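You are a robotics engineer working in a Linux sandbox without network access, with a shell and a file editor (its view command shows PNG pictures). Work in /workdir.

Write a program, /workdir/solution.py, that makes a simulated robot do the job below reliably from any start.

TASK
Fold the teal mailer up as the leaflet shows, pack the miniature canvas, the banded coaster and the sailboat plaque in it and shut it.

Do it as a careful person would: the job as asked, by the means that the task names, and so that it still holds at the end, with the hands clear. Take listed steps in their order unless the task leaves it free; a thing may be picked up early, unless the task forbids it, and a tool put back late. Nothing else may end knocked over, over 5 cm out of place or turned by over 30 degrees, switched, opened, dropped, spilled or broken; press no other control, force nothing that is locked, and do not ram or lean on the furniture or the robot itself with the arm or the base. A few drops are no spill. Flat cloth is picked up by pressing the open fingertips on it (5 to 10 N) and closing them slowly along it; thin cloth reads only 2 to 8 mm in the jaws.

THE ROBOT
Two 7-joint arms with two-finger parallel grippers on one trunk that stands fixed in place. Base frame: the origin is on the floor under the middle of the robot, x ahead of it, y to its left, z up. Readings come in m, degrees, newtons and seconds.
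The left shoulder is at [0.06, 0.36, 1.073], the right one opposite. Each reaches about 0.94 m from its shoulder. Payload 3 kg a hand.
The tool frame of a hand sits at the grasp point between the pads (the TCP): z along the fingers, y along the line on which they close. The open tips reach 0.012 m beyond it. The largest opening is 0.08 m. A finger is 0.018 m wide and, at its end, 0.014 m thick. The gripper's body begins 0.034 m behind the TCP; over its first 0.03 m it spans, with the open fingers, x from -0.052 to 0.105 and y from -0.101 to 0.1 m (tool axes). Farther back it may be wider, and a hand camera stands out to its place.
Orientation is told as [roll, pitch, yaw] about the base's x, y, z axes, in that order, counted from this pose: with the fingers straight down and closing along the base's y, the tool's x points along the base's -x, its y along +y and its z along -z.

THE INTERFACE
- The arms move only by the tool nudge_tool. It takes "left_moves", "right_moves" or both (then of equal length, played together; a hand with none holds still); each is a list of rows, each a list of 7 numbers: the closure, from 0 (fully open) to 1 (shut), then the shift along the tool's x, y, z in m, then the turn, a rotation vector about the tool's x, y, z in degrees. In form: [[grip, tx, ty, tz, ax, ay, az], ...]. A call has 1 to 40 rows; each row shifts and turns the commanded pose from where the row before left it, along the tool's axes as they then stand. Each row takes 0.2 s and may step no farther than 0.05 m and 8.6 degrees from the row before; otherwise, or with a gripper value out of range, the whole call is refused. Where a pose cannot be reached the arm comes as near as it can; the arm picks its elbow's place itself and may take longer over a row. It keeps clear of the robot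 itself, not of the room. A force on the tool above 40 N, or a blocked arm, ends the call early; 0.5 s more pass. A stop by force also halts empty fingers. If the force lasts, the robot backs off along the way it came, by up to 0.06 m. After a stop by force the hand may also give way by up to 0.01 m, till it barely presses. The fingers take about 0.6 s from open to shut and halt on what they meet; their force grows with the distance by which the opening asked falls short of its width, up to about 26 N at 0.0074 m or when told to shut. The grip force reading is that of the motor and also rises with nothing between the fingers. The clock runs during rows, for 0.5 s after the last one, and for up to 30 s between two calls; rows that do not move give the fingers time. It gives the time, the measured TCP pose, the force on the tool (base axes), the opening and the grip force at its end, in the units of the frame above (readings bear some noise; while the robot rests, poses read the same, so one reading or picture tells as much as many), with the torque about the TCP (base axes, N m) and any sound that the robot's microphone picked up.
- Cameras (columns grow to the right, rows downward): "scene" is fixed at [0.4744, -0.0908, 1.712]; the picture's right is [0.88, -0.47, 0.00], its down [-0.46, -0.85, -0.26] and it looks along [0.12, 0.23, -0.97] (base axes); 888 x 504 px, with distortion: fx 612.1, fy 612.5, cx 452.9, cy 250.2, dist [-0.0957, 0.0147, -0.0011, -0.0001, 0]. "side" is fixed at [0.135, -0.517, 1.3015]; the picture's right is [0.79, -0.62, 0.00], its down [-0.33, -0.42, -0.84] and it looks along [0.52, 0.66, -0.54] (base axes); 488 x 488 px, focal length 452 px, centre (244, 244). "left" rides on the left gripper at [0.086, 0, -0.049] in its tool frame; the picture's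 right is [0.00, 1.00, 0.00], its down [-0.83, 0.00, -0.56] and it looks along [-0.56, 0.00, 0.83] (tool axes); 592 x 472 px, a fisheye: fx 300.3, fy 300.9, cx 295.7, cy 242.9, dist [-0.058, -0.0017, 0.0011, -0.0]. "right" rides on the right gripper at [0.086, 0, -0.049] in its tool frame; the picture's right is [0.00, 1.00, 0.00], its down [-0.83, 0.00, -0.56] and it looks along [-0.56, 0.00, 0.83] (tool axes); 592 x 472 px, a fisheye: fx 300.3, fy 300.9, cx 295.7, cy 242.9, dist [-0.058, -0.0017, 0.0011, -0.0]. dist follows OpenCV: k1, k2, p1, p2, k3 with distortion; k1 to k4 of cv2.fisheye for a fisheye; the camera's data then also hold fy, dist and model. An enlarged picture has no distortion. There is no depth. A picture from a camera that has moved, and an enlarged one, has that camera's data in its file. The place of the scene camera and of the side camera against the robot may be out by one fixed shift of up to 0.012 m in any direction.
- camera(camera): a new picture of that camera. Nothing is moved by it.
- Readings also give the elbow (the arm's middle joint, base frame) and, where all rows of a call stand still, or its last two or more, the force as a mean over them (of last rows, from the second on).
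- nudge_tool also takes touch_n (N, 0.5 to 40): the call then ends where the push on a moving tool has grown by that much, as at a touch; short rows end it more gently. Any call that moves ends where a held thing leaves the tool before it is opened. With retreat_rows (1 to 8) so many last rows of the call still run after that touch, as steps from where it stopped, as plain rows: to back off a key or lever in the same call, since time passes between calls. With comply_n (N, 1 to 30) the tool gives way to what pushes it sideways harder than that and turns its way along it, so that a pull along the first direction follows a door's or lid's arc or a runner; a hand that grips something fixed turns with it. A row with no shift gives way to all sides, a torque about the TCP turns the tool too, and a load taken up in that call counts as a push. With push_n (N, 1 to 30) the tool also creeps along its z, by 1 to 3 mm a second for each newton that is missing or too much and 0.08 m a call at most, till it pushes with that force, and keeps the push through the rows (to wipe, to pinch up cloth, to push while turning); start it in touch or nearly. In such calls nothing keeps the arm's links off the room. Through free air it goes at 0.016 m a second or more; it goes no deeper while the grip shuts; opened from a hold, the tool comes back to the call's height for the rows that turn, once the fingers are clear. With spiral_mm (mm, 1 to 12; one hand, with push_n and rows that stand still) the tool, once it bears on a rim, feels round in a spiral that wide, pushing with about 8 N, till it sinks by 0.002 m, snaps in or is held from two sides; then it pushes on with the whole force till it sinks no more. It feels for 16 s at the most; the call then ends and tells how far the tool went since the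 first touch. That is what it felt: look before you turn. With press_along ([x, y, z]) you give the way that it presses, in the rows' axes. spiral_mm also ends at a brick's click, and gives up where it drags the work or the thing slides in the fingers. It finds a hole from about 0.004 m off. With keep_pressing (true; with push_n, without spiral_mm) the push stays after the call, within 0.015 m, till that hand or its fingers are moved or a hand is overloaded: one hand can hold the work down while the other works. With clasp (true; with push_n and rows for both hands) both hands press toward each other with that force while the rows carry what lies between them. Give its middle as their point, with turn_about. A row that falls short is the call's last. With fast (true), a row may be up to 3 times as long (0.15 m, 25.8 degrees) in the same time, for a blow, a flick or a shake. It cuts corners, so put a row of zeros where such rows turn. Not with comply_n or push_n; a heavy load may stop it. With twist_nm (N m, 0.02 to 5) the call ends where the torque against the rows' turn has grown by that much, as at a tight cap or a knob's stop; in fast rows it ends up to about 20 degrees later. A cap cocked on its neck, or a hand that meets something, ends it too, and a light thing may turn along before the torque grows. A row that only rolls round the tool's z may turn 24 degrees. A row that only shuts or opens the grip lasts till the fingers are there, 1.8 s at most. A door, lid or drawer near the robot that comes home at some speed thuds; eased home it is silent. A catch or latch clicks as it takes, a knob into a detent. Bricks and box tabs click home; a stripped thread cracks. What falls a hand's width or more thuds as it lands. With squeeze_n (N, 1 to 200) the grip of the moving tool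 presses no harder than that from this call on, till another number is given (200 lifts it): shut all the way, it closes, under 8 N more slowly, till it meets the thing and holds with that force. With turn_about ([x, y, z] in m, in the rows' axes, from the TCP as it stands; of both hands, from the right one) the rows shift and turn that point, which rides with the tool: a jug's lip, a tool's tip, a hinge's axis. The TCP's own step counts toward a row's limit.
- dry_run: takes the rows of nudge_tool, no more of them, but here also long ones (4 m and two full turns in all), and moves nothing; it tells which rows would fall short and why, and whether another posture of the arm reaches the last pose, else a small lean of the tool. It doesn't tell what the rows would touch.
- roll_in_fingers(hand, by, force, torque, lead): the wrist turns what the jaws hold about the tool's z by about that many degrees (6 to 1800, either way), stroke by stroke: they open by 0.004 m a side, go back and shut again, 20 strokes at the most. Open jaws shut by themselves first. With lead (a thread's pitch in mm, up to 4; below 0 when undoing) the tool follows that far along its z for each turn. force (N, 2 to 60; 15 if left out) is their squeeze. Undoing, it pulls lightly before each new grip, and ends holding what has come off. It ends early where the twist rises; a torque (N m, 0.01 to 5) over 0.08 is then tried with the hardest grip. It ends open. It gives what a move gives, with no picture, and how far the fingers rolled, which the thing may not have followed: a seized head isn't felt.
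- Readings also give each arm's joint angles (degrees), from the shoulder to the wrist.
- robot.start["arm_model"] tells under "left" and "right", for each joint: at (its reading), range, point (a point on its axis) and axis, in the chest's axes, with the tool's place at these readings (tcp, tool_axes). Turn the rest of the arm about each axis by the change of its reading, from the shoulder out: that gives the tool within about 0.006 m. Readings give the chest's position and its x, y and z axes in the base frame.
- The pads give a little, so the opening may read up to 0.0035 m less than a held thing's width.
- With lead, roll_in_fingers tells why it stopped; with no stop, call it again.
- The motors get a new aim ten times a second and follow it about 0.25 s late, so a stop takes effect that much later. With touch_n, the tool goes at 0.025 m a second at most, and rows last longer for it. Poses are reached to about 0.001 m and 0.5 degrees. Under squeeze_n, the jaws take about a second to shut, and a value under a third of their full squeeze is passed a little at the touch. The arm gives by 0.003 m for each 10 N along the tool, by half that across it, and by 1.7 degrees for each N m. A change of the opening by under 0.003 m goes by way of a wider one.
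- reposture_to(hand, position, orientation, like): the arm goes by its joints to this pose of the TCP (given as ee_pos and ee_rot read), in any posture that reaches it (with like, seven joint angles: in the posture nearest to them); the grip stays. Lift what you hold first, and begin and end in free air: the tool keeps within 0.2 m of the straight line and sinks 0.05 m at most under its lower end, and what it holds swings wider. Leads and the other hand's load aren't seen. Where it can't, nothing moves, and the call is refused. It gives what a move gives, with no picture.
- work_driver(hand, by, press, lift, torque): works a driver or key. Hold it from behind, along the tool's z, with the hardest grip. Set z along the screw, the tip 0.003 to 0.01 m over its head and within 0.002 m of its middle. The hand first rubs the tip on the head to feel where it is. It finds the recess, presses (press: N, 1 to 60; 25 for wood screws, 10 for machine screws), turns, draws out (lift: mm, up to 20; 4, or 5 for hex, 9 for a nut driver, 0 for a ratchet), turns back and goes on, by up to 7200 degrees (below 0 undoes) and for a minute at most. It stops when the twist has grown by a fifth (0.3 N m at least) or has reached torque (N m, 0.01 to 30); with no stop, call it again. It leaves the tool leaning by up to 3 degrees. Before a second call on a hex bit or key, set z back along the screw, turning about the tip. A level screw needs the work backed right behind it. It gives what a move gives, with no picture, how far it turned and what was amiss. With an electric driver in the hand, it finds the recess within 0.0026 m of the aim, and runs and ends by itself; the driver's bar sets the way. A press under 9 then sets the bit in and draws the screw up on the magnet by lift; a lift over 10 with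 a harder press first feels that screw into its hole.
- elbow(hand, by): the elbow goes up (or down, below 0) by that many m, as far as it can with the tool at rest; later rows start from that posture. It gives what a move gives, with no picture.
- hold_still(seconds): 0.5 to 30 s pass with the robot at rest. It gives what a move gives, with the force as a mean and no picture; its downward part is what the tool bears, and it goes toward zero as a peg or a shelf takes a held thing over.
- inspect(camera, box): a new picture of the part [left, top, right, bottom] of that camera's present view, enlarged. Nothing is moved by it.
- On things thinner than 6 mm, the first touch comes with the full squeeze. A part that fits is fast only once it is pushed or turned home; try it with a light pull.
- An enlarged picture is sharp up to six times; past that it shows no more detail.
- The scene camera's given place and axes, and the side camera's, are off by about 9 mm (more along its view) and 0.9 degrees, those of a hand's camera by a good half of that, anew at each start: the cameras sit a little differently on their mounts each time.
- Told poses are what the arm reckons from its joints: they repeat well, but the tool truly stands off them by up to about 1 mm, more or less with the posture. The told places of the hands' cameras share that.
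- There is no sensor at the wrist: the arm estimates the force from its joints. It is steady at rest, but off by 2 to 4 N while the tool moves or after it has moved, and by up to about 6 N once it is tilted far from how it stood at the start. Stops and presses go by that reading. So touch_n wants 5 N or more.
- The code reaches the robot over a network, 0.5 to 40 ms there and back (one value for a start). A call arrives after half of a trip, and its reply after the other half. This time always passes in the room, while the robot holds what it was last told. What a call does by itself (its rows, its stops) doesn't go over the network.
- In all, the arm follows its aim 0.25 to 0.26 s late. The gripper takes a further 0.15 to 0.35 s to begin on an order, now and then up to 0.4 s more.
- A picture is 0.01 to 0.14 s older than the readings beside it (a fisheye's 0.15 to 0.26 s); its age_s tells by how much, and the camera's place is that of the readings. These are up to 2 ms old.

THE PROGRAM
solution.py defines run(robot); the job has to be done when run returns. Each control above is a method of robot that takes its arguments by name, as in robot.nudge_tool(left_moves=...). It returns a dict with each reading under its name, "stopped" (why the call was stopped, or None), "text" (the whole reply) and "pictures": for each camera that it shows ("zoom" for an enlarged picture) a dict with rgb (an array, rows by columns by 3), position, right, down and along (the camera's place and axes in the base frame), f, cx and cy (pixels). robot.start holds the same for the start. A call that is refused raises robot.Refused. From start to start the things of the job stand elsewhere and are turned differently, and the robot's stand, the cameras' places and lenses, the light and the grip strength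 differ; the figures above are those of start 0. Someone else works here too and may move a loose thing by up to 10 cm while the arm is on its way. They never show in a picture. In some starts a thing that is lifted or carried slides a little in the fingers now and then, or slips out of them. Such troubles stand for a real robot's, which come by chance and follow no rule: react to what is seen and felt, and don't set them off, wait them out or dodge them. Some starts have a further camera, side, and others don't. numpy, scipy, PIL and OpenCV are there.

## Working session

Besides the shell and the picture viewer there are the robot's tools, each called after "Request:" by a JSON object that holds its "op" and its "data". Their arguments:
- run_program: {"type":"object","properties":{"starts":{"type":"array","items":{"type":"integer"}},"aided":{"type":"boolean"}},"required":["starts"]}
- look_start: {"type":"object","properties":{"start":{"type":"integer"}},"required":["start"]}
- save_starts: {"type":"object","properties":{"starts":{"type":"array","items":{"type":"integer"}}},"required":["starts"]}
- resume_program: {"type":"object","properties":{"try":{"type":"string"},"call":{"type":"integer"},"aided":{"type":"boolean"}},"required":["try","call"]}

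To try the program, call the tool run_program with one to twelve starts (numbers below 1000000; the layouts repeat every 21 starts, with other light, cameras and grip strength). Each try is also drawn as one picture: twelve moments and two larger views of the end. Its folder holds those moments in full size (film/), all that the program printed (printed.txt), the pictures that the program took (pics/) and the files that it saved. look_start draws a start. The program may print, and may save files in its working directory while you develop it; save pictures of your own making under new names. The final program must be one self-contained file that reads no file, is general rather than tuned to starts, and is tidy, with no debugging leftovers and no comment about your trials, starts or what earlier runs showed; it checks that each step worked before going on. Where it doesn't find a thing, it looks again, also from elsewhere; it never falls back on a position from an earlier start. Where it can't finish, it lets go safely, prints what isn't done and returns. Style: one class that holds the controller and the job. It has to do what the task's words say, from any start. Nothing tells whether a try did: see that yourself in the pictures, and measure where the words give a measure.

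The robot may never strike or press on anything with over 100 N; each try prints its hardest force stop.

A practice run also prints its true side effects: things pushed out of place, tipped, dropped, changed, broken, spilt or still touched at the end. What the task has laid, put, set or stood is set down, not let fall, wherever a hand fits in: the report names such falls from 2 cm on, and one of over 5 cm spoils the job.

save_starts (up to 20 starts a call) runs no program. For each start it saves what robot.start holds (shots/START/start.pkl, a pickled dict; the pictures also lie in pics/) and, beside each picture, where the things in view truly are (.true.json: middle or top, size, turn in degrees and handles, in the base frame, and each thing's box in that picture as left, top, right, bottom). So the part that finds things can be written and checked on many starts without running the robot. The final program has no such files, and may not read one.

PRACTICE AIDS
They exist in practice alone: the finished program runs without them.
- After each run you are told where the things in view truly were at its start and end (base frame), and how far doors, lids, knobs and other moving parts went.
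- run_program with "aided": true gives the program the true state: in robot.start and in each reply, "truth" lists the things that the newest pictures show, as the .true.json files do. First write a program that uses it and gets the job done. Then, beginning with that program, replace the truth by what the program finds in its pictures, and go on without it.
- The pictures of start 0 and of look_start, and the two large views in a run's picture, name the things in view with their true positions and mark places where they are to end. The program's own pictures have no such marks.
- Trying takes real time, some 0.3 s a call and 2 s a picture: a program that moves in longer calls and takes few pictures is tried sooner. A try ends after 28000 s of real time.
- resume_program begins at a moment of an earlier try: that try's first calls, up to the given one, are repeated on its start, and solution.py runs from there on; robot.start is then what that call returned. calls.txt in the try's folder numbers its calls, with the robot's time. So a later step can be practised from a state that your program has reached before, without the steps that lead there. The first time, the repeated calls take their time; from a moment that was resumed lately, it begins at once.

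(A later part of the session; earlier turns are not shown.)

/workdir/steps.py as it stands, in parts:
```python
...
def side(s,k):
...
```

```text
FAILED fold_side(1) 449 RuntimeError('a side wall did not stay up')

start 8: the program ran to its end; ended at 417 s after 268 calls; force stops 0; side effects: none; picture: runs/113_start8/film.png
truly, at the start (base frame, m): teal mailer middle [0.504, 0.18, 0.741], turned -89.0 degrees; miniature canvas middle [0.714, -0.089, 0.748], turned -118.0 degrees; teal mailer inside top [0.508, 0.181, 0.743], turned -89.0 degrees; banded coaster middle [0.514, -0.156, 0.748], turned 57.0 degrees; sailboat plaque middle [0.439, -0.141, 0.749], turned -77.0 degrees; teal mailer left back ear middle [0.586, 0.297, 0.741], turned to 0.0 degrees (shut 90.0, open 0.0); teal mailer left lid wing middle [0.672, 0.286, 0.741], turned to 0.0 degrees (shut 90.0, open 0.0); teal mailer back wall middle [0.589, 0.182, 0.741], turned to -0.0 degrees (shut 90.0, open 0.0); teal mailer left outer wall middle [0.502, 0.303, 0.741], turned to -0.0 degrees (shut 90.0, open 0.0); teal mailer lid middle [0.673, 0.183, 0.741], turned to -0.0 degrees (shut 90.0, open 0.0); teal mailer left wall top middle [0.501, 0.335, 0.741], turned to 0.0 degrees (shut 90.0, open 0.0); teal mailer left inner wall middle [0.501, 0.367, 0.741], turned to 0.0 degrees (shut 90.0, open 0.0); holed disc middle [0.635, 0.459, 0.75], turned -90.0 degrees; teal mailer tuck flap middle [0.753, 0.184, 0.741], turned to -0.0 degrees (shut 90.0, open 0.0); teal mailer right inner wall middle [0.507, -0.006, 0.741], turned to 0.0 degrees (shut 90.0, open 0.0); teal mailer left front ear middle [0.418, 0.294, 0.741], turned to -0.0 degrees (shut 90.0, open 0.0)
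truly, at the end (base frame, m): teal mailer middle [0.566, 0.105, 0.741], turned -89.0 degrees; miniature canvas middle [0.714, -0.089, 0.748], turned -118.0 degrees; teal mailer inside top [0.57, 0.105, 0.743], turned -89.0 degrees; banded coaster middle [0.514, -0.156, 0.748], turned 57.0 degrees; sailboat plaque middle [0.439, -0.141, 0.749], turned -77.0 degrees; teal mailer right lid wing middle [0.633, 0.003, 0.855], turned to -1.2 degrees (shut 90.0, open 0.0); teal mailer left lid wing middle [0.628, 0.21, 0.855], turned to -0.1 degrees (shut 90.0, open 0.0); teal mailer right wall top middle [0.568, 0.015, 0.8], turned to 80.2 degrees (shut 90.0, open 0.0); teal mailer left inner wall middle [0.562, 0.28, 0.768], turned to 0.8 degrees (shut 90.0, open 0.0); teal mailer left front ear middle [0.53, 0.205, 0.769], turned to 63.9 degrees (shut 90.0, open 0.0); teal mailer right outer wall middle [0.568, 0.011, 0.771], turned to 89.6 degrees (shut 90.0, open 0.0); teal mailer right front ear middle [0.536, 0.014, 0.769], turned to 89.5 degrees (shut 90.0, open 0.0); teal mailer right inner wall middle [0.568, 0.018, 0.772], turned to 99.0 degrees (shut 90.0, open 0.0); teal mailer left back ear middle [0.601, 0.205, 0.772], turned to 66.8 degrees (shut 90.0, open 0.0); teal mailer left wall top middle [0.562, 0.259, 0.745], turned to 45.8 degrees (shut 90.0, open 0.0); teal mailer right back ear middle [0.603, 0.016, 0.772], turned to 89.5 degrees (shut 90.0, open 0.0)
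truly, parts that move: teal mailer left back ear turns from 90 (shut) to 0 (open) degrees: 0 at the start, -0.1 to 119.7 on the way, 66.8 at the end; teal mailer left lid wing turns from 90 (shut) to 0 (open) degrees: 0 at the start, -0.1 to 0.2 on the way, -0.1 at the end; teal mailer back wall turns from 90 (shut) to 0 (open) degrees: -0 at the start, -0 to 91.4 on the way, 83.3 at the end; teal mailer left outer wall turns from 90 (shut) to 0 (open) degrees: -0 at the start, -5.8 to 10.7 on the way, 0.7 at the end; teal mailer lid turns from 90 (shut) to 0 (open) degrees: -0 at the start, -0 to 5.2 on the way, 5.1 at the end; teal mailer left wall top turns from 90 (shut) to 0 (open) degrees: 0 at the start, -0.7 to 89.7 on the way, 45.8 at the end; teal mailer left inner wall turns from 90 (shut) to 0 (open) degrees: 0 at the start, -0.8 to 10.5 on the way, 0.8 at the end; teal mailer tuck flap turns from 90 (shut) to 0 (open) degrees: -0 at the start, -0 to 0.2 on the way, 0.1 at the end
FAILED fold_side(1) 417 RuntimeError('a side wall did not stay up')

start 10: the program ran to its end; ended at 598 s after 397 calls; force stops 3, the hardest at 46 N; side effects: mailer flap is still touched; mailer right dust is still touched; mailer lid is still touched; picture: runs/113_start10/film.png
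truly, at the start (base frame, m): teal mailer middle [0.48, 0.098, 0.741], turned -39.0 degrees; miniature canvas middle [0.532, -0.133, 0.748], turned -103.0 degrees; teal mailer inside top [0.483, 0.101, 0.743], turned -39.0 degrees; banded coaster middle [0.314, 0.001, 0.748], turned -166.0 degrees; sailboat plaque middle [0.402, -0.101, 0.749], turned -28.0 degrees; teal mailer tuck flap middle [0.638, 0.291, 0.741], turned to -0.0 degrees (shut 90.0, open 0.0); teal mailer lid middle [0.588, 0.229, 0.741], turned to -0.0 degrees (shut 90.0, open 0.0); teal mailer left lid wing middle [0.508, 0.295, 0.741], turned to 0.0 degrees (shut 90.0, open 0.0); holed disc middle [0.535, 0.459, 0.75], turned -90.0 degrees; teal mailer right lid wing middle [0.668, 0.164, 0.741], turned to 0.0 degrees (shut 90.0, open 0.0); teal mailer back wall middle [0.534, 0.164, 0.741], turned to -0.0 degrees (shut 90.0, open 0.0); teal mailer left back ear middle [0.445, 0.236, 0.741], turned to 0.0 degrees (shut 90.0, open 0.0); teal mailer right front ear middle [0.515, -0.04, 0.741], turned to -0.0 degrees (shut 90.0, open 0.0); teal mailer right back ear middle [0.622, 0.09, 0.741], turned to 0.0 degrees (shut 90.0, open 0.0); teal mailer right inner wall middle [0.624, -0.02, 0.741], turned to 0.0 degrees (shut 90.0, open 0.0); teal mailer right wall top middle [0.6, 0.0, 0.741], turned to 0.0 degrees (shut 90.0, open 0.0)
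truly, at the end (base frame, m): teal mailer middle [0.482, 0.009, 0.741], turned -50.0 degrees; miniature canvas middle [0.46, 0.045, 0.751], turned -139.0 degrees; teal mailer inside top [0.485, 0.011, 0.743], turned -50.0 degrees; banded coaster middle [0.523, -0.002, 0.751], turned -134.0 degrees; sailboat plaque middle [0.482, -0.026, 0.752], turned -53.0 degrees; teal mailer right lid wing middle [0.561, -0.006, 0.854], turned to 158.3 degrees (shut 90.0, open 0.0); teal mailer tuck flap middle [0.518, 0.039, 0.933], turned to 13.4 degrees (shut 90.0, open 0.0); teal mailer lid middle [0.527, 0.046, 0.854], turned to 10.3 degrees (shut 90.0, open 0.0); teal mailer right wall top middle [0.54, -0.06, 0.8], turned to 79.2 degrees (shut 90.0, open 0.0); teal mailer back wall middle [0.528, 0.047, 0.77], turned to 84.0 degrees (shut 90.0, open 0.0); teal mailer right back ear middle [0.566, -0.038, 0.772], turned to 89.5 degrees (shut 90.0, open 0.0); teal mailer right inner wall middle [0.538, -0.057, 0.772], turned to 100.0 degrees (shut 90.0, open 0.0); teal mailer right outer wall middle [0.542, -0.063, 0.771], turned to 89.6 degrees (shut 90.0, open 0.0); teal mailer left lid wing middle [0.46, 0.093, 0.853], turned to 98.2 degrees (shut 90.0, open 0.0); teal mailer right front ear middle [0.515, -0.081, 0.77], turned to 89.5 degrees (shut 90.0, open 0.0); teal mailer front wall middle [0.438, -0.028, 0.77], turned to 88.7 degrees (shut 90.0, open 0.0)
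truly, parts that move: teal mailer tuck flap turns from 90 (shut) to 0 (open) degrees: -0 at the start, -0 to 13.4 on the way, 13.4 at the end; teal mailer lid turns from 90 (shut) to 0 (open) degrees: -0 at the start, -0 to 10.3 on the way, 10.3 at the end; teal mailer left lid wing turns from 90 (shut) to 0 (open) degrees: 0 at the start, -0.1 to 172 on the way, 98.2 at the end; teal mailer right lid wing turns from 90 (shut) to 0 (open) degrees: 0 at the start, -4.6 to 158.3 on the way, 158.3 at the end; teal mailer back wall turns from 90 (shut) to 0 (open) degrees: -0 at the start, -0 to 91.5 on the way, 84 at the end; teal mailer left back ear turns from 90 (shut) to 0 (open) degrees: 0 at the start, -0.3 to 119.5 on the way, 89.4 at the end; teal mailer right front ear turns from 90 (shut) to 0 (open) degrees: -0 at the start, -17.3 to 114.3 on the way, 89.5 at the end; teal mailer right back ear turns from 90 (shut) to 0 (open) degrees: 0 at the start, 0 to 118.5 on the way, 89.5 at the end
FAILED shut 598 Blocked('stopped in row 10 (left hand): the force on the tool passed its limit at 46 N (the readings are from after the stop); the commanded pose is now the measured one')

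start 12: the program ran to its end; ended at 120 s after 72 calls; force stops 0; side effects: mailer front is still touched; mailer left dust is still touched; picture: runs/113_start12/film.png
truly, at the start (base frame, m): teal mailer middle [0.454, 0.157, 0.741], turned -129.0 degrees; miniature canvas middle [0.619, -0.118, 0.748], turned -8.0 degrees; teal mailer inside top [0.457, 0.155, 0.743], turned -129.0 degrees; banded coaster middle [0.41, -0.089, 0.748], turned 73.0 degrees; sailboat plaque middle [0.701, -0.103, 0.749], turned 106.0 degrees; teal mailer left inner wall middle [0.571, 0.302, 0.741], turned to 0.0 degrees (shut 90.0, open 0.0); teal mailer left wall top middle [0.551, 0.277, 0.741], turned to 0.0 degrees (shut 90.0, open 0.0); teal mailer left outer wall middle [0.531, 0.252, 0.741], turned to -0.0 degrees (shut 90.0, open 0.0); teal mailer left back ear middle [0.591, 0.193, 0.741], turned to 0.0 degrees (shut 90.0, open 0.0); teal mailer left front ear middle [0.461, 0.299, 0.741], turned to -0.0 degrees (shut 90.0, open 0.0); teal mailer right lid wing middle [0.521, -0.03, 0.741], turned to 0.0 degrees (shut 90.0, open 0.0); teal mailer left lid wing middle [0.651, 0.13, 0.741], turned to 0.0 degrees (shut 90.0, open 0.0); teal mailer right back ear middle [0.447, 0.015, 0.741], turned to 0.0 degrees (shut 90.0, open 0.0); holed disc middle [0.585, 0.509, 0.75], turned -90.0 degrees; teal mailer back wall middle [0.52, 0.103, 0.741], turned to -0.0 degrees (shut 90.0, open 0.0); teal mailer tuck flap middle [0.648, 0.0, 0.741], turned to -0.0 degrees (shut 90.0, open 0.0)
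truly, at the end (base frame, m): teal mailer middle [0.509, 0.169, 0.792], turned -89.0 degrees; miniature canvas middle [0.619, -0.118, 0.748], turned -8.0 degrees; teal mailer inside top [0.509, 0.169, 0.788], turned -89.0 degrees; banded coaster middle [0.41, -0.089, 0.748], turned 73.0 degrees; sailboat plaque middle [0.701, -0.103, 0.749], turned 106.0 degrees; teal mailer left lid wing middle [0.595, 0.274, 0.741], turned to 0.0 degrees (shut 90.0, open 0.0); teal mailer right front ear middle [0.541, 0.055, 0.87], turned to -0.6 degrees (shut 90.0, open 0.0); teal mailer front wall middle [0.539, 0.169, 0.871], turned to -19.6 degrees (shut 90.0, open 0.0); teal mailer lid middle [0.596, 0.171, 0.741], turned to 0.4 degrees (shut 90.0, open 0.0); teal mailer tuck flap middle [0.676, 0.173, 0.742], turned to 0.1 degrees (shut 90.0, open 0.0); teal mailer left back ear middle [0.508, 0.283, 0.742], turned to 0.7 degrees (shut 90.0, open 0.0); teal mailer left outer wall middle [0.506, 0.291, 0.792], turned to 0.1 degrees (shut 90.0, open 0.0); teal mailer right outer wall middle [0.512, 0.046, 0.792], turned to 0.1 degrees (shut 90.0, open 0.0); teal mailer left wall top middle [0.506, 0.323, 0.792], turned to 0.4 degrees (shut 90.0, open 0.0); teal mailer back wall middle [0.512, 0.169, 0.742], turned to 116.9 degrees (shut 90.0, open 0.0); teal mailer left front ear middle [0.536, 0.284, 0.87], turned to -0.6 degrees (shut 90.0, open 0.0)
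truly, parts that move: teal mailer left inner wall turns from 90 (shut) to 0 (open) degrees: 0 at the start, 0 to 0 on the way, -0 at the end; teal mailer left wall top turns from 90 (shut) to 0 (open) degrees: 0 at the start, 0 to 0.4 on the way, 0.4 at the end; teal mailer left outer wall turns from 90 (shut) to 0 (open) degrees: -0 at the start, -0 to 0.2 on the way, 0.1 at the end; teal mailer left back ear turns from 90 (shut) to 0 (open) degrees: 0 at the start, 0 to 0.7 on the way, 0.7 at the end; teal mailer left front ear turns from 90 (shut) to 0 (open) degrees: -0 at the start, -0.6 to -0 on the way, -0.6 at the end; teal mailer right lid wing turns from 90 (shut) to 0 (open) degrees: 0 at the start, 0 to 0 on the way, 0 at the end; teal mailer left lid wing turns from 90 (shut) to 0 (open) degrees: 0 at the start, 0 to 0.1 on the way, 0 at the end; teal mailer right back ear turns from 90 (shut) to 0 (open) degrees: 0 at the start, 0 to 0 on the way, 0 at the end
FAILED raise_back 120 Blocked('a pose was out of reach')

start 13: the program ran to its end; ended at 454 s after 295 calls; force stops 0; side effects: none; picture: runs/113_start13/film.png
truly, at the start (base frame, m): teal mailer middle [0.497, 0.156, 0.741], turned -66.0 degrees; miniature canvas middle [0.676, -0.109, 0.748], turned -105.0 degrees; teal mailer inside top [0.501, 0.157, 0.743], turned -66.0 degrees; banded coaster middle [0.723, -0.016, 0.748], turned -7.0 degrees; sailboat plaque middle [0.465, -0.127, 0.749], turned -78.0 degrees; teal mailer back wall middle [0.575, 0.191, 0.741], turned to -0.0 degrees (shut 90.0, open 0.0); teal mailer left back ear middle [0.527, 0.295, 0.741], turned to 0.0 degrees (shut 90.0, open 0.0); teal mailer left lid wing middle [0.61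, 0.32, 0.741], turned to 0.0 degrees (shut 90.0, open 0.0); teal mailer lid middle [0.652, 0.226, 0.741], turned to -0.0 degrees (shut 90.0, open 0.0); teal mailer right inner wall middle [0.575, -0.014, 0.741], turned to 0.0 degrees (shut 90.0, open 0.0); teal mailer left outer wall middle [0.447, 0.267, 0.741], turned to -0.0 degrees (shut 90.0, open 0.0); teal mailer tuck flap middle [0.725, 0.259, 0.741], turned to -0.0 degrees (shut 90.0, open 0.0); teal mailer right wall top middle [0.562, 0.015, 0.741], turned to 0.0 degrees (shut 90.0, open 0.0); teal mailer left wall top middle [0.433, 0.297, 0.741], turned to 0.0 degrees (shut 90.0, open 0.0); teal mailer right lid wing middle [0.695, 0.132, 0.741], turned to 0.0 degrees (shut 90.0, open 0.0); teal mailer right back ear middle [0.622, 0.086, 0.741], turned to 0.0 degrees (shut 90.0, open 0.0)
truly, at the end (base frame, m): teal mailer middle [0.563, 0.068, 0.741], turned -93.0 degrees; miniature canvas middle [0.676, -0.109, 0.748], turned -105.0 degrees; teal mailer inside top [0.567, 0.068, 0.743], turned -93.0 degrees; banded coaster middle [0.723, -0.016, 0.748], turned -7.0 degrees; sailboat plaque middle [0.449, -0.17, 0.749], turned -90.0 degrees; teal mailer left inner wall middle [0.57, 0.224, 0.796], turned to 1.1 degrees (shut 90.0, open 0.0); teal mailer right lid wing middle [0.634, -0.039, 0.854], turned to 1.7 degrees (shut 90.0, open 0.0); teal mailer left lid wing middle [0.644, 0.168, 0.853], turned to -0.0 degrees (shut 90.0, open 0.0); teal mailer right wall top middle [0.559, -0.022, 0.8], turned to 78.9 degrees (shut 90.0, open 0.0); teal mailer left wall top middle [0.57, 0.217, 0.765], turned to 54.9 degrees (shut 90.0, open 0.0); teal mailer left front ear middle [0.535, 0.164, 0.769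], turned to 79.8 degrees (shut 90.0, open 0.0); teal mailer right outer wall middle [0.558, -0.025, 0.771], turned to 89.6 degrees (shut 90.0, open 0.0); teal mailer right front ear middle [0.527, -0.02, 0.769], turned to 89.5 degrees (shut 90.0, open 0.0); teal mailer right inner wall middle [0.559, -0.018, 0.772], turned to 100.2 degrees (shut 90.0, open 0.0); teal mailer left back ear middle [0.605, 0.166, 0.772], turned to 67.2 degrees (shut 90.0, open 0.0); teal mailer left outer wall middle [0.568, 0.189, 0.752], turned to 20.2 degrees (shut 90.0, open 0.0)
truly, parts that move: teal mailer back wall turns from 90 (shut) to 0 (open) degrees: -0 at the start, -0 to 91.5 on the way, 82.9 at the end; teal mailer left back ear turns from 90 (shut) to 0 (open) degrees: 0 at the start, -0.2 to 119.5 on the way, 67.2 at the end; teal mailer left lid wing turns from 90 (shut) to 0 (open) degrees: 0 at the start, 0 to 0.1 on the way, -0 at the end; teal mailer lid turns from 90 (shut) to 0 (open) degrees: -0 at the start, -6.4 to 3 on the way, -6.4 at the end; teal mailer right inner wall turns from 90 (shut) to 0 (open) degrees: 0 at the start, -3.1 to 124.3 on the way, 100.2 at the end; teal mailer left outer wall turns from 90 (shut) to 0 (open) degrees: -0 at the start, -5.8 to 57.9 on the way, 20.2 at the end; teal mailer tuck flap turns from 90 (shut) to 0 (open) degrees: -0 at the start, -0 to 0.2 on the way, 0.2 at the end; teal mailer right wall top turns from 90 (shut) to 0 (open) degrees: 0 at the start, -0.5 to 81.4 on the way, 78.9 at the end
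FAILED fold_side(1) 454 RuntimeError('a side wall did not stay up')

start 14: the program ran to its end; ended at 376 s after 222 calls; force stops 2, the hardest at 40 N; side effects: mailer left back ear is still touched; mailer right side is still touched; mailer right inner is still touched; picture: runs/113_start14/film.png
truly, at the start (base frame, m): teal mailer middle [0.491, 0.142, 0.741], turned 160.0 degrees; miniature canvas middle [0.716, -0.147, 0.748], turned 81.0 degrees; teal mailer inside top [0.49, 0.138, 0.743], turned 160.0 degrees; banded coaster middle [0.659, -0.045, 0.748], turned 147.0 degrees; sailboat plaque middle [0.357, -0.169, 0.749], turned -159.0 degrees; teal mailer front wall middle [0.52, 0.222, 0.741], turned to 0.0 degrees (shut 90.0, open 0.0); teal mailer right front ear middle [0.411, 0.259, 0.741], turned to -0.0 degrees (shut 90.0, open 0.0); teal mailer left front ear middle [0.628, 0.182, 0.741], turned to -0.0 degrees (shut 90.0, open 0.0); teal mailer right outer wall middle [0.376, 0.183, 0.741], turned to -0.0 degrees (shut 90.0, open 0.0); teal mailer left lid wing middle [0.531, -0.054, 0.741], turned to 0.0 degrees (shut 90.0, open 0.0); teal mailer right wall top middle [0.345, 0.194, 0.741], turned to 0.0 degrees (shut 90.0, open 0.0); teal mailer left outer wall middle [0.607, 0.1, 0.741], turned to -0.0 degrees (shut 90.0, open 0.0); teal mailer tuck flap middle [0.407, -0.094, 0.741], turned to -0.0 degrees (shut 90.0, open 0.0); teal mailer right inner wall middle [0.315, 0.204, 0.741], turned to 0.0 degrees (shut 90.0, open 0.0); teal mailer back wall middle [0.462, 0.061, 0.741], turned to -0.0 degrees (shut 90.0, open 0.0); holed disc middle [0.535, 0.459, 0.75], turned -90.0 degrees
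truly, at the end (base frame, m): teal mailer middle [0.554, 0.081, 0.742], turned -88.0 degrees; miniature canvas middle [0.716, -0.147, 0.748], turned 81.0 degrees; teal mailer inside top [0.558, 0.081, 0.743], turned -88.0 degrees; banded coaster middle [0.659, -0.045, 0.748], turned 147.0 degrees; sailboat plaque middle [0.357, -0.169, 0.749], turned -159.0 degrees; teal mailer right wall top middle [0.557, -0.013, 0.802], turned to 47.9 degrees (shut 90.0, open 0.0); teal mailer right inner wall middle [0.557, 0.007, 0.783], turned to 95.6 degrees (shut 90.0, open 0.0); teal mailer right outer wall middle [0.557, -0.014, 0.771], turned to 86.2 degrees (shut 90.0, open 0.0); teal mailer left back ear middle [0.586, 0.186, 0.769], turned to 55.3 degrees (shut 90.0, open 0.0); teal mailer right front ear middle [0.523, -0.01, 0.771], turned to 88.9 degrees (shut 90.0, open 0.0); teal mailer right back ear middle [0.588, -0.008, 0.769], turned to 89.4 degrees (shut 90.0, open 0.0); teal mailer left front ear middle [0.514, 0.181, 0.771], turned to 63.4 degrees (shut 90.0, open 0.0); teal mailer left outer wall middle [0.55, 0.204, 0.742], turned to 0.1 degrees (shut 90.0, open 0.0); teal mailer left lid wing middle [0.602, 0.186, 0.855], turned to 0.0 degrees (shut 90.0, open 0.0); teal mailer left wall top middle [0.549, 0.236, 0.742], turned to 0.9 degrees (shut 90.0, open 0.0); teal mailer right lid wing middle [0.609, -0.02, 0.855], turned to 0.1 degrees (shut 90.0, open 0.0)
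truly, parts that move: teal mailer front wall turns from 90 (shut) to 0 (open) degrees: 0 at the start, -36.8 to 141.9 on the way, 86.5 at the end; teal mailer right front ear turns from 90 (shut) to 0 (open) degrees: -0 at the start, -11.3 to 112.3 on the way, 88.9 at the end; teal mailer left front ear turns from 90 (shut) to 0 (open) degrees: -0 at the start, -11.3 to 113.6 on the way, 63.4 at the end; teal mailer right outer wall turns from 90 (shut) to 0 (open) degrees: -0 at the start, -0.8 to 90.5 on the way, 86.2 at the end; teal mailer left lid wing turns from 90 (shut) to 0 (open) degrees: 0 at the start, 0 to 0.1 on the way, 0 at the end; teal mailer right wall top turns from 90 (shut) to 0 (open) degrees: 0 at the start, -0.5 to 59.4 on the way, 47.9 at the end; teal mailer left outer wall turns from 90 (shut) to 0 (open) degrees: -0 at the start, -1 to 12.7 on the way, 0.1 at the end; teal mailer tuck flap turns from 90 (shut) to 0 (open) degrees: -0 at the start, -0 to 0.2 on the way, 0.2 at the end
FAILED fold_side(-1) 376 Blocked('stopped in row 4 (left hand): the force on the tool passed its limit at 40 N (the readings are from after the stop); the commanded pose is now the measured one')

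start 16: the program ran to its end; ended at 554 s after 346 calls; force stops 0; side effects: none; picture: runs/113_start16/film.png
truly, at the start (base frame, m): teal mailer middle [0.505, 0.123, 0.741], turned 40.0 degrees; miniature canvas middle [0.73, 0.046, 0.748], turned 128.0 degrees; teal mailer inside top [0.502, 0.126, 0.743], turned 40.0 degrees; banded coaster middle [0.589, -0.121, 0.748], turned 90.0 degrees; sailboat plaque middle [0.608, -0.039, 0.749], turned 149.0 degrees; teal mailer right back ear middle [0.538, 0.261, 0.741], turned to 0.0 degrees (shut 90.0, open 0.0); teal mailer right wall top middle [0.623, 0.223, 0.741], turned to 0.0 degrees (shut 90.0, open 0.0); teal mailer right outer wall middle [0.598, 0.202, 0.741], turned to -0.0 degrees (shut 90.0, open 0.0); teal mailer right inner wall middle [0.647, 0.243, 0.741], turned to 0.0 degrees (shut 90.0, open 0.0); teal mailer right lid wing middle [0.474, 0.32, 0.741], turned to 0.0 degrees (shut 90.0, open 0.0); teal mailer right front ear middle [0.647, 0.133, 0.741], turned to -0.0 degrees (shut 90.0, open 0.0); teal mailer back wall middle [0.45, 0.189, 0.741], turned to -0.0 degrees (shut 90.0, open 0.0); teal mailer left front ear middle [0.471, -0.015, 0.741], turned to -0.0 degrees (shut 90.0, open 0.0); teal mailer lid middle [0.396, 0.253, 0.741], turned to -0.0 degrees (shut 90.0, open 0.0); teal mailer front wall middle [0.56, 0.058, 0.741], turned to 0.0 degrees (shut 90.0, open 0.0); teal mailer tuck flap middle [0.344, 0.314, 0.741], turned to -0.0 degrees (shut 90.0, open 0.0)
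truly, at the end (base frame, m): teal mailer middle [0.574, 0.14, 0.741], turned -89.0 degrees; miniature canvas middle [0.73, 0.046, 0.748], turned 128.0 degrees; teal mailer inside top [0.578, 0.14, 0.743], turned -89.0 degrees; banded coaster middle [0.589, -0.121, 0.748], turned 90.0 degrees; sailboat plaque middle [0.688, -0.12, 0.749], turned 90.0 degrees; teal mailer right lid wing middle [0.643, 0.038, 0.855], turned to -1.2 degrees (shut 90.0, open 0.0); teal mailer left lid wing middle [0.637, 0.245, 0.855], turned to -0.0 degrees (shut 90.0, open 0.0); teal mailer right wall top middle [0.576, 0.05, 0.8], turned to 79.4 degrees (shut 90.0, open 0.0); teal mailer left inner wall middle [0.569, 0.315, 0.768], turned to 1.2 degrees (shut 90.0, open 0.0); teal mailer left front ear middle [0.537, 0.24, 0.769], turned to 63.7 degrees (shut 90.0, open 0.0); teal mailer right outer wall middle [0.576, 0.046, 0.771], turned to 89.6 degrees (shut 90.0, open 0.0); teal mailer right front ear middle [0.544, 0.049, 0.769], turned to 89.5 degrees (shut 90.0, open 0.0); teal mailer right inner wall middle [0.576, 0.053, 0.772], turned to 99.8 degrees (shut 90.0, open 0.0); teal mailer left back ear middle [0.608, 0.24, 0.772], turned to 67.2 degrees (shut 90.0, open 0.0); teal mailer left wall top middle [0.57, 0.293, 0.745], turned to 46.2 degrees (shut 90.0, open 0.0); teal mailer right back ear middle [0.611, 0.051, 0.772], turned to 89.5 degrees (shut 90.0, open 0.0)
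truly, parts that move: teal mailer right back ear turns from 90 (shut) to 0 (open) degrees: 0 at the start, 0 to 117.9 on the way, 89.5 at the end; teal mailer right wall top turns from 90 (shut) to 0 (open) degrees: 0 at the start, -0.4 to 81.5 on the way, 79.4 at the end; teal mailer right outer wall turns from 90 (shut) to 0 (open) degrees: -0 at the start, -0.8 to 90.5 on the way, 89.6 at the end; teal mailer right inner wall turns from 90 (shut) to 0 (open) degrees: 0 at the start, -4.3 to 121.7 on the way, 99.8 at the end; teal mailer right lid wing turns from 90 (shut) to 0 (open) degrees: 0 at the start, -5.4 to 0.1 on the way, -1.2 at the end; teal mailer right front ear turns from 90 (shut) to 0 (open) degrees: -0 at the start, -9.2 to 113.4 on the way, 89.5 at the end; teal mailer back wall turns from 90 (shut) to 0 (open) degrees: -0 at the start, -0 to 91.4 on the way, 83.3 at the end; teal mailer left front ear turns from 90 (shut) to 0 (open) degrees: -0 at the start, -9.2 to 114.2 on the way, 63.7 at the end
FAILED fold_side(1) 554 RuntimeError('a side wall did not stay up')

start 17: the program ran to its end; ended at 624 s after 422 calls; force stops 0; side effects: none; picture: runs/113_start17/film.png
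truly, at the start (base frame, m): teal mailer middle [0.418, 0.178, 0.741], turned -72.0 degrees; miniature canvas middle [0.662, -0.077, 0.748], turned -132.0 degrees; teal mailer inside top [0.422, 0.179, 0.743], turned -72.0 degrees; banded coaster middle [0.352, -0.106, 0.748], turned -166.0 degrees; sailboat plaque middle [0.582, -0.18, 0.749], turned 66.0 degrees; teal mailer lid middle [0.579, 0.231, 0.741], turned to -0.0 degrees (shut 90.0, open 0.0); teal mailer back wall middle [0.499, 0.205, 0.741], turned to -0.0 degrees (shut 90.0, open 0.0); teal mailer left lid wing middle [0.547, 0.33, 0.741], turned to 0.0 degrees (shut 90.0, open 0.0); teal mailer right lid wing middle [0.612, 0.134, 0.741], turned to 0.0 degrees (shut 90.0, open 0.0); teal mailer left back ear middle [0.462, 0.313, 0.741], turned to 0.0 degrees (shut 90.0, open 0.0); teal mailer tuck flap middle [0.655, 0.257, 0.741], turned to -0.0 degrees (shut 90.0, open 0.0); teal mailer right back ear middle [0.534, 0.095, 0.741], turned to 0.0 degrees (shut 90.0, open 0.0); teal mailer left outer wall middle [0.38, 0.294, 0.741], turned to -0.0 degrees (shut 90.0, open 0.0); teal mailer right outer wall middle [0.457, 0.062, 0.741], turned to -0.0 degrees (shut 90.0, open 0.0); teal mailer left wall top middle [0.369, 0.325, 0.741], turned to 0.0 degrees (shut 90.0, open 0.0); teal mailer right wall top middle [0.467, 0.031, 0.741], turned to 0.0 degrees (shut 90.0, open 0.0)
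truly, at the end (base frame, m): teal mailer middle [0.492, 0.102, 0.741], turned -92.0 degrees; miniature canvas middle [0.484, 0.138, 0.751], turned -177.0 degrees; teal mailer inside top [0.496, 0.101, 0.743], turned -92.0 degrees; banded coaster middle [0.511, 0.063, 0.751], turned -172.0 degrees; sailboat plaque middle [0.457, 0.068, 0.752], turned 89.0 degrees; holed disc middle [0.535, 0.459, 0.75], turned -90.0 degrees; brush carousel leaflet middle [0.799, 0.612, 0.873], turned -90.0 degrees; cast iron foot middle [0.515, 0.612, 0.819], turned -90.0 degrees; spacer tube middle [0.37, 0.538, 0.787], turned -90.0 degrees; top knob middle [0.37, 0.464, 0.76], turned -90.0 degrees; teal mailer left wall top middle [0.495, 0.192, 0.8], turned to 83.5 degrees (shut 90.0, open 0.0); teal mailer left back ear middle [0.526, 0.191, 0.769], turned to 89.5 degrees (shut 90.0, open 0.0); teal mailer left outer wall middle [0.495, 0.195, 0.771], turned to 89.6 degrees (shut 90.0, open 0.0); ball ring middle [0.37, 0.612, 0.76], turned -90.0 degrees; teal mailer left inner wall middle [0.495, 0.188, 0.772], turned to 95.7 degrees (shut 90.0, open 0.0); teal mailer left lid wing middle [0.495, 0.183, 0.776], turned to 92.7 degrees (shut 90.0, open 0.0)
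truly, parts that move: teal mailer lid turns from 90 (shut) to 0 (open) degrees: -0 at the start, -5.9 to 91.2 on the way, 91.1 at the end; teal mailer back wall turns from 90 (shut) to 0 (open) degrees: -0 at the start, -0 to 91.4 on the way, 91.3 at the end; teal mailer left lid wing turns from 90 (shut) to 0 (open) degrees: 0 at the start, -0.3 to 172 on the way, 92.7 at the end; teal mailer right lid wing turns from 90 (shut) to 0 (open) degrees: 0 at the start, 0 to 172 on the way, 103.2 at the end; teal mailer left back ear turns from 90 (shut) to 0 (open) degrees: 0 at the start, -0.2 to 118.2 on the way, 89.5 at the end; teal mailer tuck flap turns from 90 (shut) to 0 (open) degrees: -0 at the start, -0 to 112.7 on the way, 88.4 at the end; teal mailer right back ear turns from 90 (shut) to 0 (open) degrees: 0 at the start, 0 to 118.6 on the way, 89.5 at the end; teal mailer left outer wall turns from 90 (shut) to 0 (open) degrees: -0 at the start, -6.3 to 90.4 on the way, 89.6 at the end
OK 624

start 18: the program ran to its end; ended at 392 s after 248 calls; force stops 0; side effects: mailer left back ear is still touched; mailer right side is still touched; mailer right inner is still touched; picture: runs/113_start18/film.png
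truly, at the start (base frame, m): teal mailer middle [0.602, 0.091, 0.741], turned -128.0 degrees; miniature canvas middle [0.639, -0.168, 0.748], turned -139.0 degrees; teal mailer inside top [0.605, 0.088, 0.743], turned -128.0 degrees; banded coaster middle [0.552, -0.208, 0.748], turned -58.0 degrees; sailboat plaque middle [0.426, 0.029, 0.749], turned -66.0 degrees; teal mailer left front ear middle [0.607, 0.233, 0.741], turned to -0.0 degrees (shut 90.0, open 0.0); teal mailer front wall middle [0.535, 0.144, 0.741], turned to 0.0 degrees (shut 90.0, open 0.0); teal mailer left outer wall middle [0.678, 0.187, 0.741], turned to -0.0 degrees (shut 90.0, open 0.0); teal mailer left wall top middle [0.698, 0.213, 0.741], turned to 0.0 degrees (shut 90.0, open 0.0); teal mailer right lid wing middle [0.673, -0.096, 0.741], turned to 0.0 degrees (shut 90.0, open 0.0); teal mailer left inner wall middle [0.718, 0.238, 0.741], turned to 0.0 degrees (shut 90.0, open 0.0); mailer leaflet middle [0.906, -0.198, 0.873], turned -135.0 degrees; teal mailer right front ear middle [0.465, 0.053, 0.741], turned to -0.0 degrees (shut 90.0, open 0.0); teal mailer left back ear middle [0.739, 0.129, 0.741], turned to 0.0 degrees (shut 90.0, open 0.0); teal mailer right back ear middle [0.598, -0.051, 0.741], turned to 0.0 degrees (shut 90.0, open 0.0); teal mailer back wall middle [0.67, 0.038, 0.741], turned to -0.0 degrees (shut 90.0, open 0.0)
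truly, at the end (base frame, m): teal mailer middle [0.645, 0.047, 0.742], turned -88.0 degrees; miniature canvas middle [0.619, -0.279, 0.748], turned -149.0 degrees; teal mailer inside top [0.649, 0.047, 0.743], turned -88.0 degrees; banded coaster middle [0.552, -0.208, 0.748], turned -58.0 degrees; sailboat plaque middle [0.39, -0.01, 0.749], turned -90.0 degrees; teal mailer right wall top middle [0.648, -0.048, 0.802], turned to 41.2 degrees (shut 90.0, open 0.0); teal mailer right inner wall middle [0.648, -0.027, 0.784], turned to 100.7 degrees (shut 90.0, open 0.0); teal mailer right outer wall middle [0.648, -0.048, 0.771], turned to 86.0 degrees (shut 90.0, open 0.0); teal mailer left back ear middle [0.677, 0.151, 0.769], turned to 59.4 degrees (shut 90.0, open 0.0); teal mailer right front ear middle [0.614, -0.044, 0.771], turned to 88.9 degrees (shut 90.0, open 0.0); teal mailer right back ear middle [0.679, -0.042, 0.769], turned to 89.4 degrees (shut 90.0, open 0.0); teal mailer left outer wall middle [0.642, 0.17, 0.742], turned to 0.4 degrees (shut 90.0, open 0.0); teal mailer left front ear middle [0.606, 0.147, 0.771], turned to 63.2 degrees (shut 90.0, open 0.0); teal mailer left wall top middle [0.641, 0.202, 0.742], turned to 0.9 degrees (shut 90.0, open 0.0); teal mailer left lid wing middle [0.695, 0.152, 0.855], turned to 0.0 degrees (shut 90.0, open 0.0); teal mailer right lid wing middle [0.7, -0.054, 0.855], turned to 2.0 degrees (shut 90.0, open 0.0)
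truly, parts that move: teal mailer left front ear turns from 90 (shut) to 0 (open) degrees: -0 at the start, -15.8 to 113.3 on the way, 63.2 at the end; teal mailer front wall turns from 90 (shut) to 0 (open) degrees: 0 at the start, -36.8 to 143.7 on the way, 87.2 at the end; teal mailer left outer wall turns from 90 (shut) to 0 (open) degrees: -0 at the start, -0 to 11.1 on the way, 0.4 at the end; teal mailer left wall top turns from 90 (shut) to 0 (open) degrees: 0 at the start, -0.5 to 2.2 on the way, 0.9 at the end; teal mailer right lid wing turns from 90 (shut) to 0 (open) degrees: 0 at the start, -0.7 to 5.7 on the way, 2 at the end; teal mailer left inner wall turns from 90 (shut) to 0 (open) degrees: 0 at the start, 0 to 0.6 on the way, 0.5 at the end; teal mailer right front ear turns from 90 (shut) to 0 (open) degrees: -0 at the start, -15.8 to 113.7 on the way, 88.9 at the end; teal mailer left back ear turns from 90 (shut) to 0 (open) degrees: 0 at the start, 0 to 117.5 on the way, 59.4 at the end
FAILED fold_side(-1) 392 RuntimeError('an inner wall did not go down')

start 20: the program ran to its end; ended at 443 s after 290 calls; force stops 1, the hardest at 40 N; side effects: none; picture: runs/113_start20/film.png
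truly, at the start (base frame, m): teal mailer middle [0.386, 0.165, 0.741], turned -75.0 degrees; miniature canvas middle [0.47, -0.142, 0.748], turned -87.0 degrees; teal mailer inside top [0.39, 0.166, 0.743], turned -75.0 degrees; banded coaster middle [0.597, -0.092, 0.748], turned 160.0 degrees; sailboat plaque middle [0.362, -0.129, 0.749], turned -160.0 degrees; teal mailer tuck flap middle [0.628, 0.229, 0.741], turned to -0.0 degrees (shut 90.0, open 0.0); teal mailer lid middle [0.55, 0.209, 0.741], turned to -0.0 degrees (shut 90.0, open 0.0); teal mailer left lid wing middle [0.525, 0.309, 0.741], turned to 0.0 degrees (shut 90.0, open 0.0); teal mailer right lid wing middle [0.577, 0.109, 0.741], turned to 0.0 degrees (shut 90.0, open 0.0); teal mailer back wall middle [0.469, 0.187, 0.741], turned to -0.0 degrees (shut 90.0, open 0.0); teal mailer left back ear middle [0.438, 0.298, 0.741], turned to 0.0 degrees (shut 90.0, open 0.0); holed disc middle [0.535, 0.459, 0.75], turned -90.0 degrees; mailer leaflet middle [0.848, 0.095, 0.873], turned -95.0 degrees; teal mailer right back ear middle [0.497, 0.076, 0.741], turned to 0.0 degrees (shut 90.0, open 0.0); teal mailer left outer wall middle [0.355, 0.284, 0.741], turned to -0.0 degrees (shut 90.0, open 0.0); teal mailer left wall top middle [0.347, 0.315, 0.741], turned to 0.0 degrees (shut 90.0, open 0.0)
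truly, at the end (base frame, m): teal mailer middle [0.505, 0.121, 0.741], turned -88.0 degrees; miniature canvas middle [0.47, -0.142, 0.748], turned -87.0 degrees; teal mailer inside top [0.509, 0.121, 0.743], turned -88.0 degrees; banded coaster middle [0.597, -0.092, 0.748], turned 160.0 degrees; sailboat plaque middle [0.362, -0.129, 0.749], turned -160.0 degrees; teal mailer right lid wing middle [0.577, 0.02, 0.855], turned to -1.3 degrees (shut 90.0, open 0.0); teal mailer left lid wing middle [0.568, 0.227, 0.855], turned to 0.0 degrees (shut 90.0, open 0.0); teal mailer left inner wall middle [0.498, 0.295, 0.775], turned to -1.4 degrees (shut 90.0, open 0.0); teal mailer right wall top middle [0.509, 0.031, 0.8], turned to 82.2 degrees (shut 90.0, open 0.0); teal mailer left front ear middle [0.467, 0.22, 0.769], turned to 63.7 degrees (shut 90.0, open 0.0); teal mailer left wall top middle [0.499, 0.274, 0.751], turned to 43.6 degrees (shut 90.0, open 0.0); teal mailer right outer wall middle [0.509, 0.027, 0.771], turned to 89.5 degrees (shut 90.0, open 0.0); teal mailer right front ear middle [0.477, 0.03, 0.769], turned to 89.5 degrees (shut 90.0, open 0.0); teal mailer right inner wall middle [0.509, 0.035, 0.772], turned to 97.1 degrees (shut 90.0, open 0.0); teal mailer left back ear middle [0.538, 0.223, 0.772], turned to 65.7 degrees (shut 90.0, open 0.0); teal mailer right back ear middle [0.544, 0.032, 0.772], turned to 89.4 degrees (shut 90.0, open 0.0)
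truly, parts that move: teal mailer tuck flap turns from 90 (shut) to 0 (open) degrees: -0 at the start, -0 to 0.1 on the way, 0.1 at the end; teal mailer lid turns from 90 (shut) to 0 (open) degrees: -0 at the start, -0.1 to 2.8 on the way, 2.8 at the end; teal mailer left lid wing turns from 90 (shut) to 0 (open) degrees: 0 at the start, 0 to 0.1 on the way, 0 at the end; teal mailer right lid wing turns from 90 (shut) to 0 (open) degrees: 0 at the start, -4.1 to 0.1 on the way, -1.3 at the end; teal mailer back wall turns from 90 (shut) to 0 (open) degrees: -0 at the start, -0 to 91.5 on the way, 83.4 at the end; teal mailer left back ear turns from 90 (shut) to 0 (open) degrees: 0 at the start, -0.3 to 117.6 on the way, 65.7 at the end; teal mailer right back ear turns from 90 (shut) to 0 (open) degrees: 0 at the start, 0 to 118.8 on the way, 89.4 at the end; teal mailer left outer wall turns from 90 (shut) to 0 (open) degrees: -0 at the start, -5.4 to 27 on the way, 6.4 at the end
FAILED fold_side(1) 443 RuntimeError('a side wall did not stay up')
```

```bash
cd /workdir; cat > side.sh <<'E'
#!/bin/bash
# side.sh RUN CHECKPOINT N : N log lines after a checkpoint
grep -A$3 "CHECKPOINT $2 " runs/$1/log.txt | tail -n +2 | grep "^\[" | sed 's/ q\[[^]]*\]//g; s/<[a-z_<>]*//; s/stopped in row/row/; s/F changed by.*/touch/' | cut -c1-${4:-130}
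E
chmod +x side.sh; for s in 8 16 20 0 17; do echo == $s; ./side.sh 113_start$s fold_sidem1 15 | tail -13 | grep -v -E "look|fold_side"; done
```

```text
== 8
[316 #190]   take_wall |R [-56 -55 35] F[-1 0 3] op2.8
[318 #191]   raise_side |L [ 0 207 112] F[ 0 -1 0] op70.1 |R [-56 -66 44] F[-1 2 2] op2.8
[320 #192]   raise_side |L [ 0 171 52] F[ 0 -1 0] op70.1
[322 #193]   pinch |L [ -1 180 79] F[-1 -1 -1] op70.1
[324 #194]   pinch |L [ 0 181 79] F[ 0 -3 0] op2.8
[328 #196]   raise_side |L [ 0 94 101] F[ 0 0 -1] op0.0 |R [-55 -55 37] F[ 0 -2 4] op2.8
[328 #196]   raise_side |L [ 0 94 101] F[ 0 0 -1] op0.0 |R [-55 -55 37] F[ 0 -2 4] op2.8
[334 #198]   raise_side |L [ 0 149 85] F[ 0 -1 -1] op0.0
[335 #199]   raise_side |L [ 0 149 85] F[0 0 0] op40.0
[336 #200]   raise_side |L [ 0 181 117] F[ 1 -2 0] op49.9
== 16
[456 #268]   take_wall |R [-56 -55 36] F[ 1 -2 3] op2.6
[459 #269]   raise_side |L [ 0 208 112] F[-3 -2 2] op70.0 |R [-56 -67 45] F[ 0 -3 3] op2.6
[461 #270]   raise_side |L [ 0 171 53] F[-2 -1 -1] op70.0
[462 #271]   pinch |L [ 0 180 79] F[-1 0 -1] op70.0
[463 #272]   pinch |L [ 0 181 79] F[ 0 -4 1] op2.6
[468 #274]   raise_side |L [ 0 93 102] F[0 1 1] op0.0 |R [-56 -56 37] F[-1 -3 6] op2.6
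[468 #274]   raise_side |L [ 0 93 102] F[0 1 1] op0.0 |R [-56 -56 37] F[-1 -3 6] op2.6
[473 #276]   raise_side |L [ 0 150 85] F[-1 1 -2] op0.0
[474 #277]   raise_side |L [ 0 149 85] F[ 0 1 -1] op39.9
[476 #278]   raise_side |L [ 0 181 117] F[-1 0 -2] op50.2
== 20
[337 #208]   take_wall |R [-56 -55 36] F[ 2 -1 1] op2.9
[340 #209]   raise_side |L [ 0 207 112] F[-2 0 1] op69.8 |R [-57 -66 45] F[ 1 -3 0] op2.9
[341 #210]   raise_side |L [ -1 171 53] F[-2 2 0] op69.8
[343 #211]   pinch |L [ 0 182 79] F[-3 0 0] op69.8
[344 #212]   pinch |L [ 0 180 79] F[-3 -2 2] op2.6
[347 #213]   raise_side |L [ 2 100 103] F[ 5 14 -2] op8.2 |R [-56 -60 39] F[ -6 -16 12] op3.8
[353 #215]   raise_side |L [ -1 148 84] F[0 4 2] op5.5
[354 #216]   raise_side |L [ -1 147 83] F[-2 1 1] op40.6
[355 #217]   raise_side |L [ 0 180 118] F[-1 -1 -1] op49.4
[362 #223]   let_go_wall |R [ -62 -127 113] F[0 0 0] op39.6
== 0
[340 #210]   take_wall |R [-57 -55 36] F[-1 0 1] op2.9
[343 #211]   raise_side |L [ 0 208 113] F[ 1 1 -2] op69.6 |R [-55 -66 45] F[0 2 2] op2.9
[345 #212]   raise_side |L [ 0 171 52] F[ 2 0 -2] op69.6
[346 #213]   pinch |L [ 1 181 78] F[ 3 0 -2] op69.6
[348 #214]   pinch |L [ 0 181 79] F[ 3 -2 -1] op2.7
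[351 #215]   raise_side |L [ 2 102 102] F[ 6 17 -3] op12.0 |R [-57 -61 40] F[ -8 -17 15] op4.2
[356 #217]   raise_side |L [ 1 151 85] F[4 5 0] op3.6
[358 #218]   raise_side |L [ -2 146 83] F[ 4 1 -2] op39.8
[360 #219]   raise_side |L [ 0 181 117] F[ 2 0 -4] op49.7
[368 #225]   roll_over |L [ 0 241 32] F[ 2 -1 -1] op39.8
== 17
[370 #227]   take_wall |R [-56 -55 36] F[0 0 2] op2.8
[373 #228]   raise_side |L [ 0 207 112] F[ 0 -1 2] op70.4 |R [-57 -66 45] F[ 0 -1 1] op2.8
[375 #229]   raise_side |L [ 0 170 52] F[-1 1 2] op70.4
[376 #230]   pinch |L [ 0 181 80] F[ 1 -2 1] op70.4
[378 #231]   pinch |L [ 0 181 79] F[-1 -4 3] op2.4
[381 #232]   raise_side |L [ 3 103 101] F[ 9 18 0] op11.2 |R [-57 -62 40] F[-10 -19 13] op4.0
[386 #234]   raise_side |L [ 1 153 84] F[1 7 8] op2.8
[387 #235]   raise_side |L [ -3 144 82] F[2 0 2] op39.6
[389 #236]   raise_side |L [ -1 181 118] F[ 3 -2 0] op49.6
[397 #242]   roll_over |L [ 0 243 29] F[ 1 -1 1] op39.6
```

```bash
cd /workdir; for s in 111_start1 111_start4 113_start2; do echo == $s; ./side.sh $s fold_sidem1 14 | tail -11 | grep -E "pinch|raise" | head -5; done; for s in 14 18; do echo == $s; grep -A14 "roll_over<" runs/113_start$s/log.txt | grep "^\[" | tail -14 | sed 's/ q\[[^]]*\]//g; s/<[a-z_<>]*//; s/stopped in row/row/; s/F changed by.*/touch/' | cut -c1-130; done
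```

```text
== 111_start1
[329 #199]   raise_side |L [ 0 216 145] F[1 1 1] op60.1 |R [-57 -66 45] F[0 1 1] op2.9
[330 #200]   raise_side |L [ 1 217 114] F[0 1 2] op60.1
[331 #201]   raise_side |L [ 0 178 90] F[0 1 0] op60.1
[332 #202]   pinch |L [ 0 178 91] F[-1 1 0] op60.1
[333 #203]   pinch |L [ 0 177 90] F[0 0 1] op2.6
== 111_start4
[348 #208]   raise_side |L [ 0 216 144] F[-3 2 -3] op60.0 |R [-56 -66 45] F[-1 0 0] op2.7
[349 #209]   raise_side |L [ 1 215 115] F[-1 2 -4] op60.0
[350 #210]   raise_side |L [ -1 178 90] F[-1 0 -3] op60.0
[351 #211]   pinch |L [ 1 178 91] F[-1 0 -3] op60.0
[353 #212]   pinch |L [ -1 178 90] F[-2 -1 -4] op2.6
== 113_start2
[441 #262]   raise_side |L [ 1 206 113] F[1 0 0] op70.0 |R [-57 -66 45] F[1 2 4] op2.7
[443 #263]   raise_side |L [ 0 171 52] F[ 0 -1 0] op70.0
[444 #264]   pinch |L [ 0 181 78] F[-1 2 1] op70.0
[446 #265]   pinch |L [ -1 180 79] F[ 0 -3 2] op2.6
[449 #266]   raise_side |L [ 1 95 103] F[2 3 3] op2.6 |R [-57 -57 35] F[ 0 -1 3] op2.7
== 14
[356 #211]   roll_over |R [ 2 -228 55] F[-1 -1 0] op39.8
[360 #212]   roll_over |R [ 1 -77 61] F[-1 -6 2] op39.5
[361 #213]   roll_over |R [ 0 -73 46] F[ 1 -3 4] op39.8
[363 #214]   let_go_wall |L [-62 125 114] F[0 0 0] op39.8
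[364 #215]   look |L [-30 181 191] F[-1 0 -1] op79.8
[365 #218] FIT fold_side True x=554 y=83 yaw=1 F=88 B=64(-2) eRB=90(-4) Rt=63(+27) Ri=74(-8) Ro=86(-4)
[369 #219]   hold_back_wall |L [ 43 108 68] F[1 0 1] op0.0
[371 #220]   hold_back_wall |L [ 43 108 63] F[2 0 2] op0.0 row 7 (left hand): touch
[375 #221]   hold_back_wall |L [ 19 107 48] F[ 0 -1 8] op0.0
[376 #222]   double_wall |R [ 1 -88 46] F[-1 -3 2] op23.0 row 4 (left hand): F passed its limit at 40 N (th
[376 #222] Traceback (most recent call last):
== 18
[359 #228]   let_go_wall |L [-61 126 114] F[0 1 0] op39.8
[361 #229]   look |L [-31 180 190] F[-1 1 -1] op79.8
[362 #232] FIT fold_side True x=644 y=51 yaw=2 B=67 lid=2(-3) eLF=68(+5) eRB=90(-3) Rt=57(+21) Ri=73(-10) Ro=85(-5)
[366 #233]   hold_back_wall |L [ 41 110 66] F[ 1 1 -1] op0.0
[368 #234]   hold_back_wall |L [ 41 109 64] F[1 1 1] op0.0 row 6 (left hand): touch
[371 #235]   hold_back_wall |L [ 19 109 48] F[-1 2 4] op0.0
[373 #236]   double_wall |R [ 1 -89 46] F[1 4 3] op23.2
[374 #237]   double_wall |R [ 1 -89 46] F[0 3 2] op23.0 row 3 (right hand): touch
[376 #238]   stay |R [ 0 -89 46] F[2 2 3] op21.1
[377 #239]   stay |R [ 0 -90 47] F[2 1 3] op22.3
[379 #240]   double_wall |R [ 0 -90 47] F[2 1 1] op22.3 row 4 (right hand): touch
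[380 #241]   stay |R [ 0 -90 47] F[ 0 -1 2] op20.4
[383 #242]   stay |R [ 0 -90 47] F[1 0 2] op23.2
[384 #243]   double_wall |R [ 1 -90 47] F[ 1 -1 1] op22.8 row 3 (right hand): touch
```

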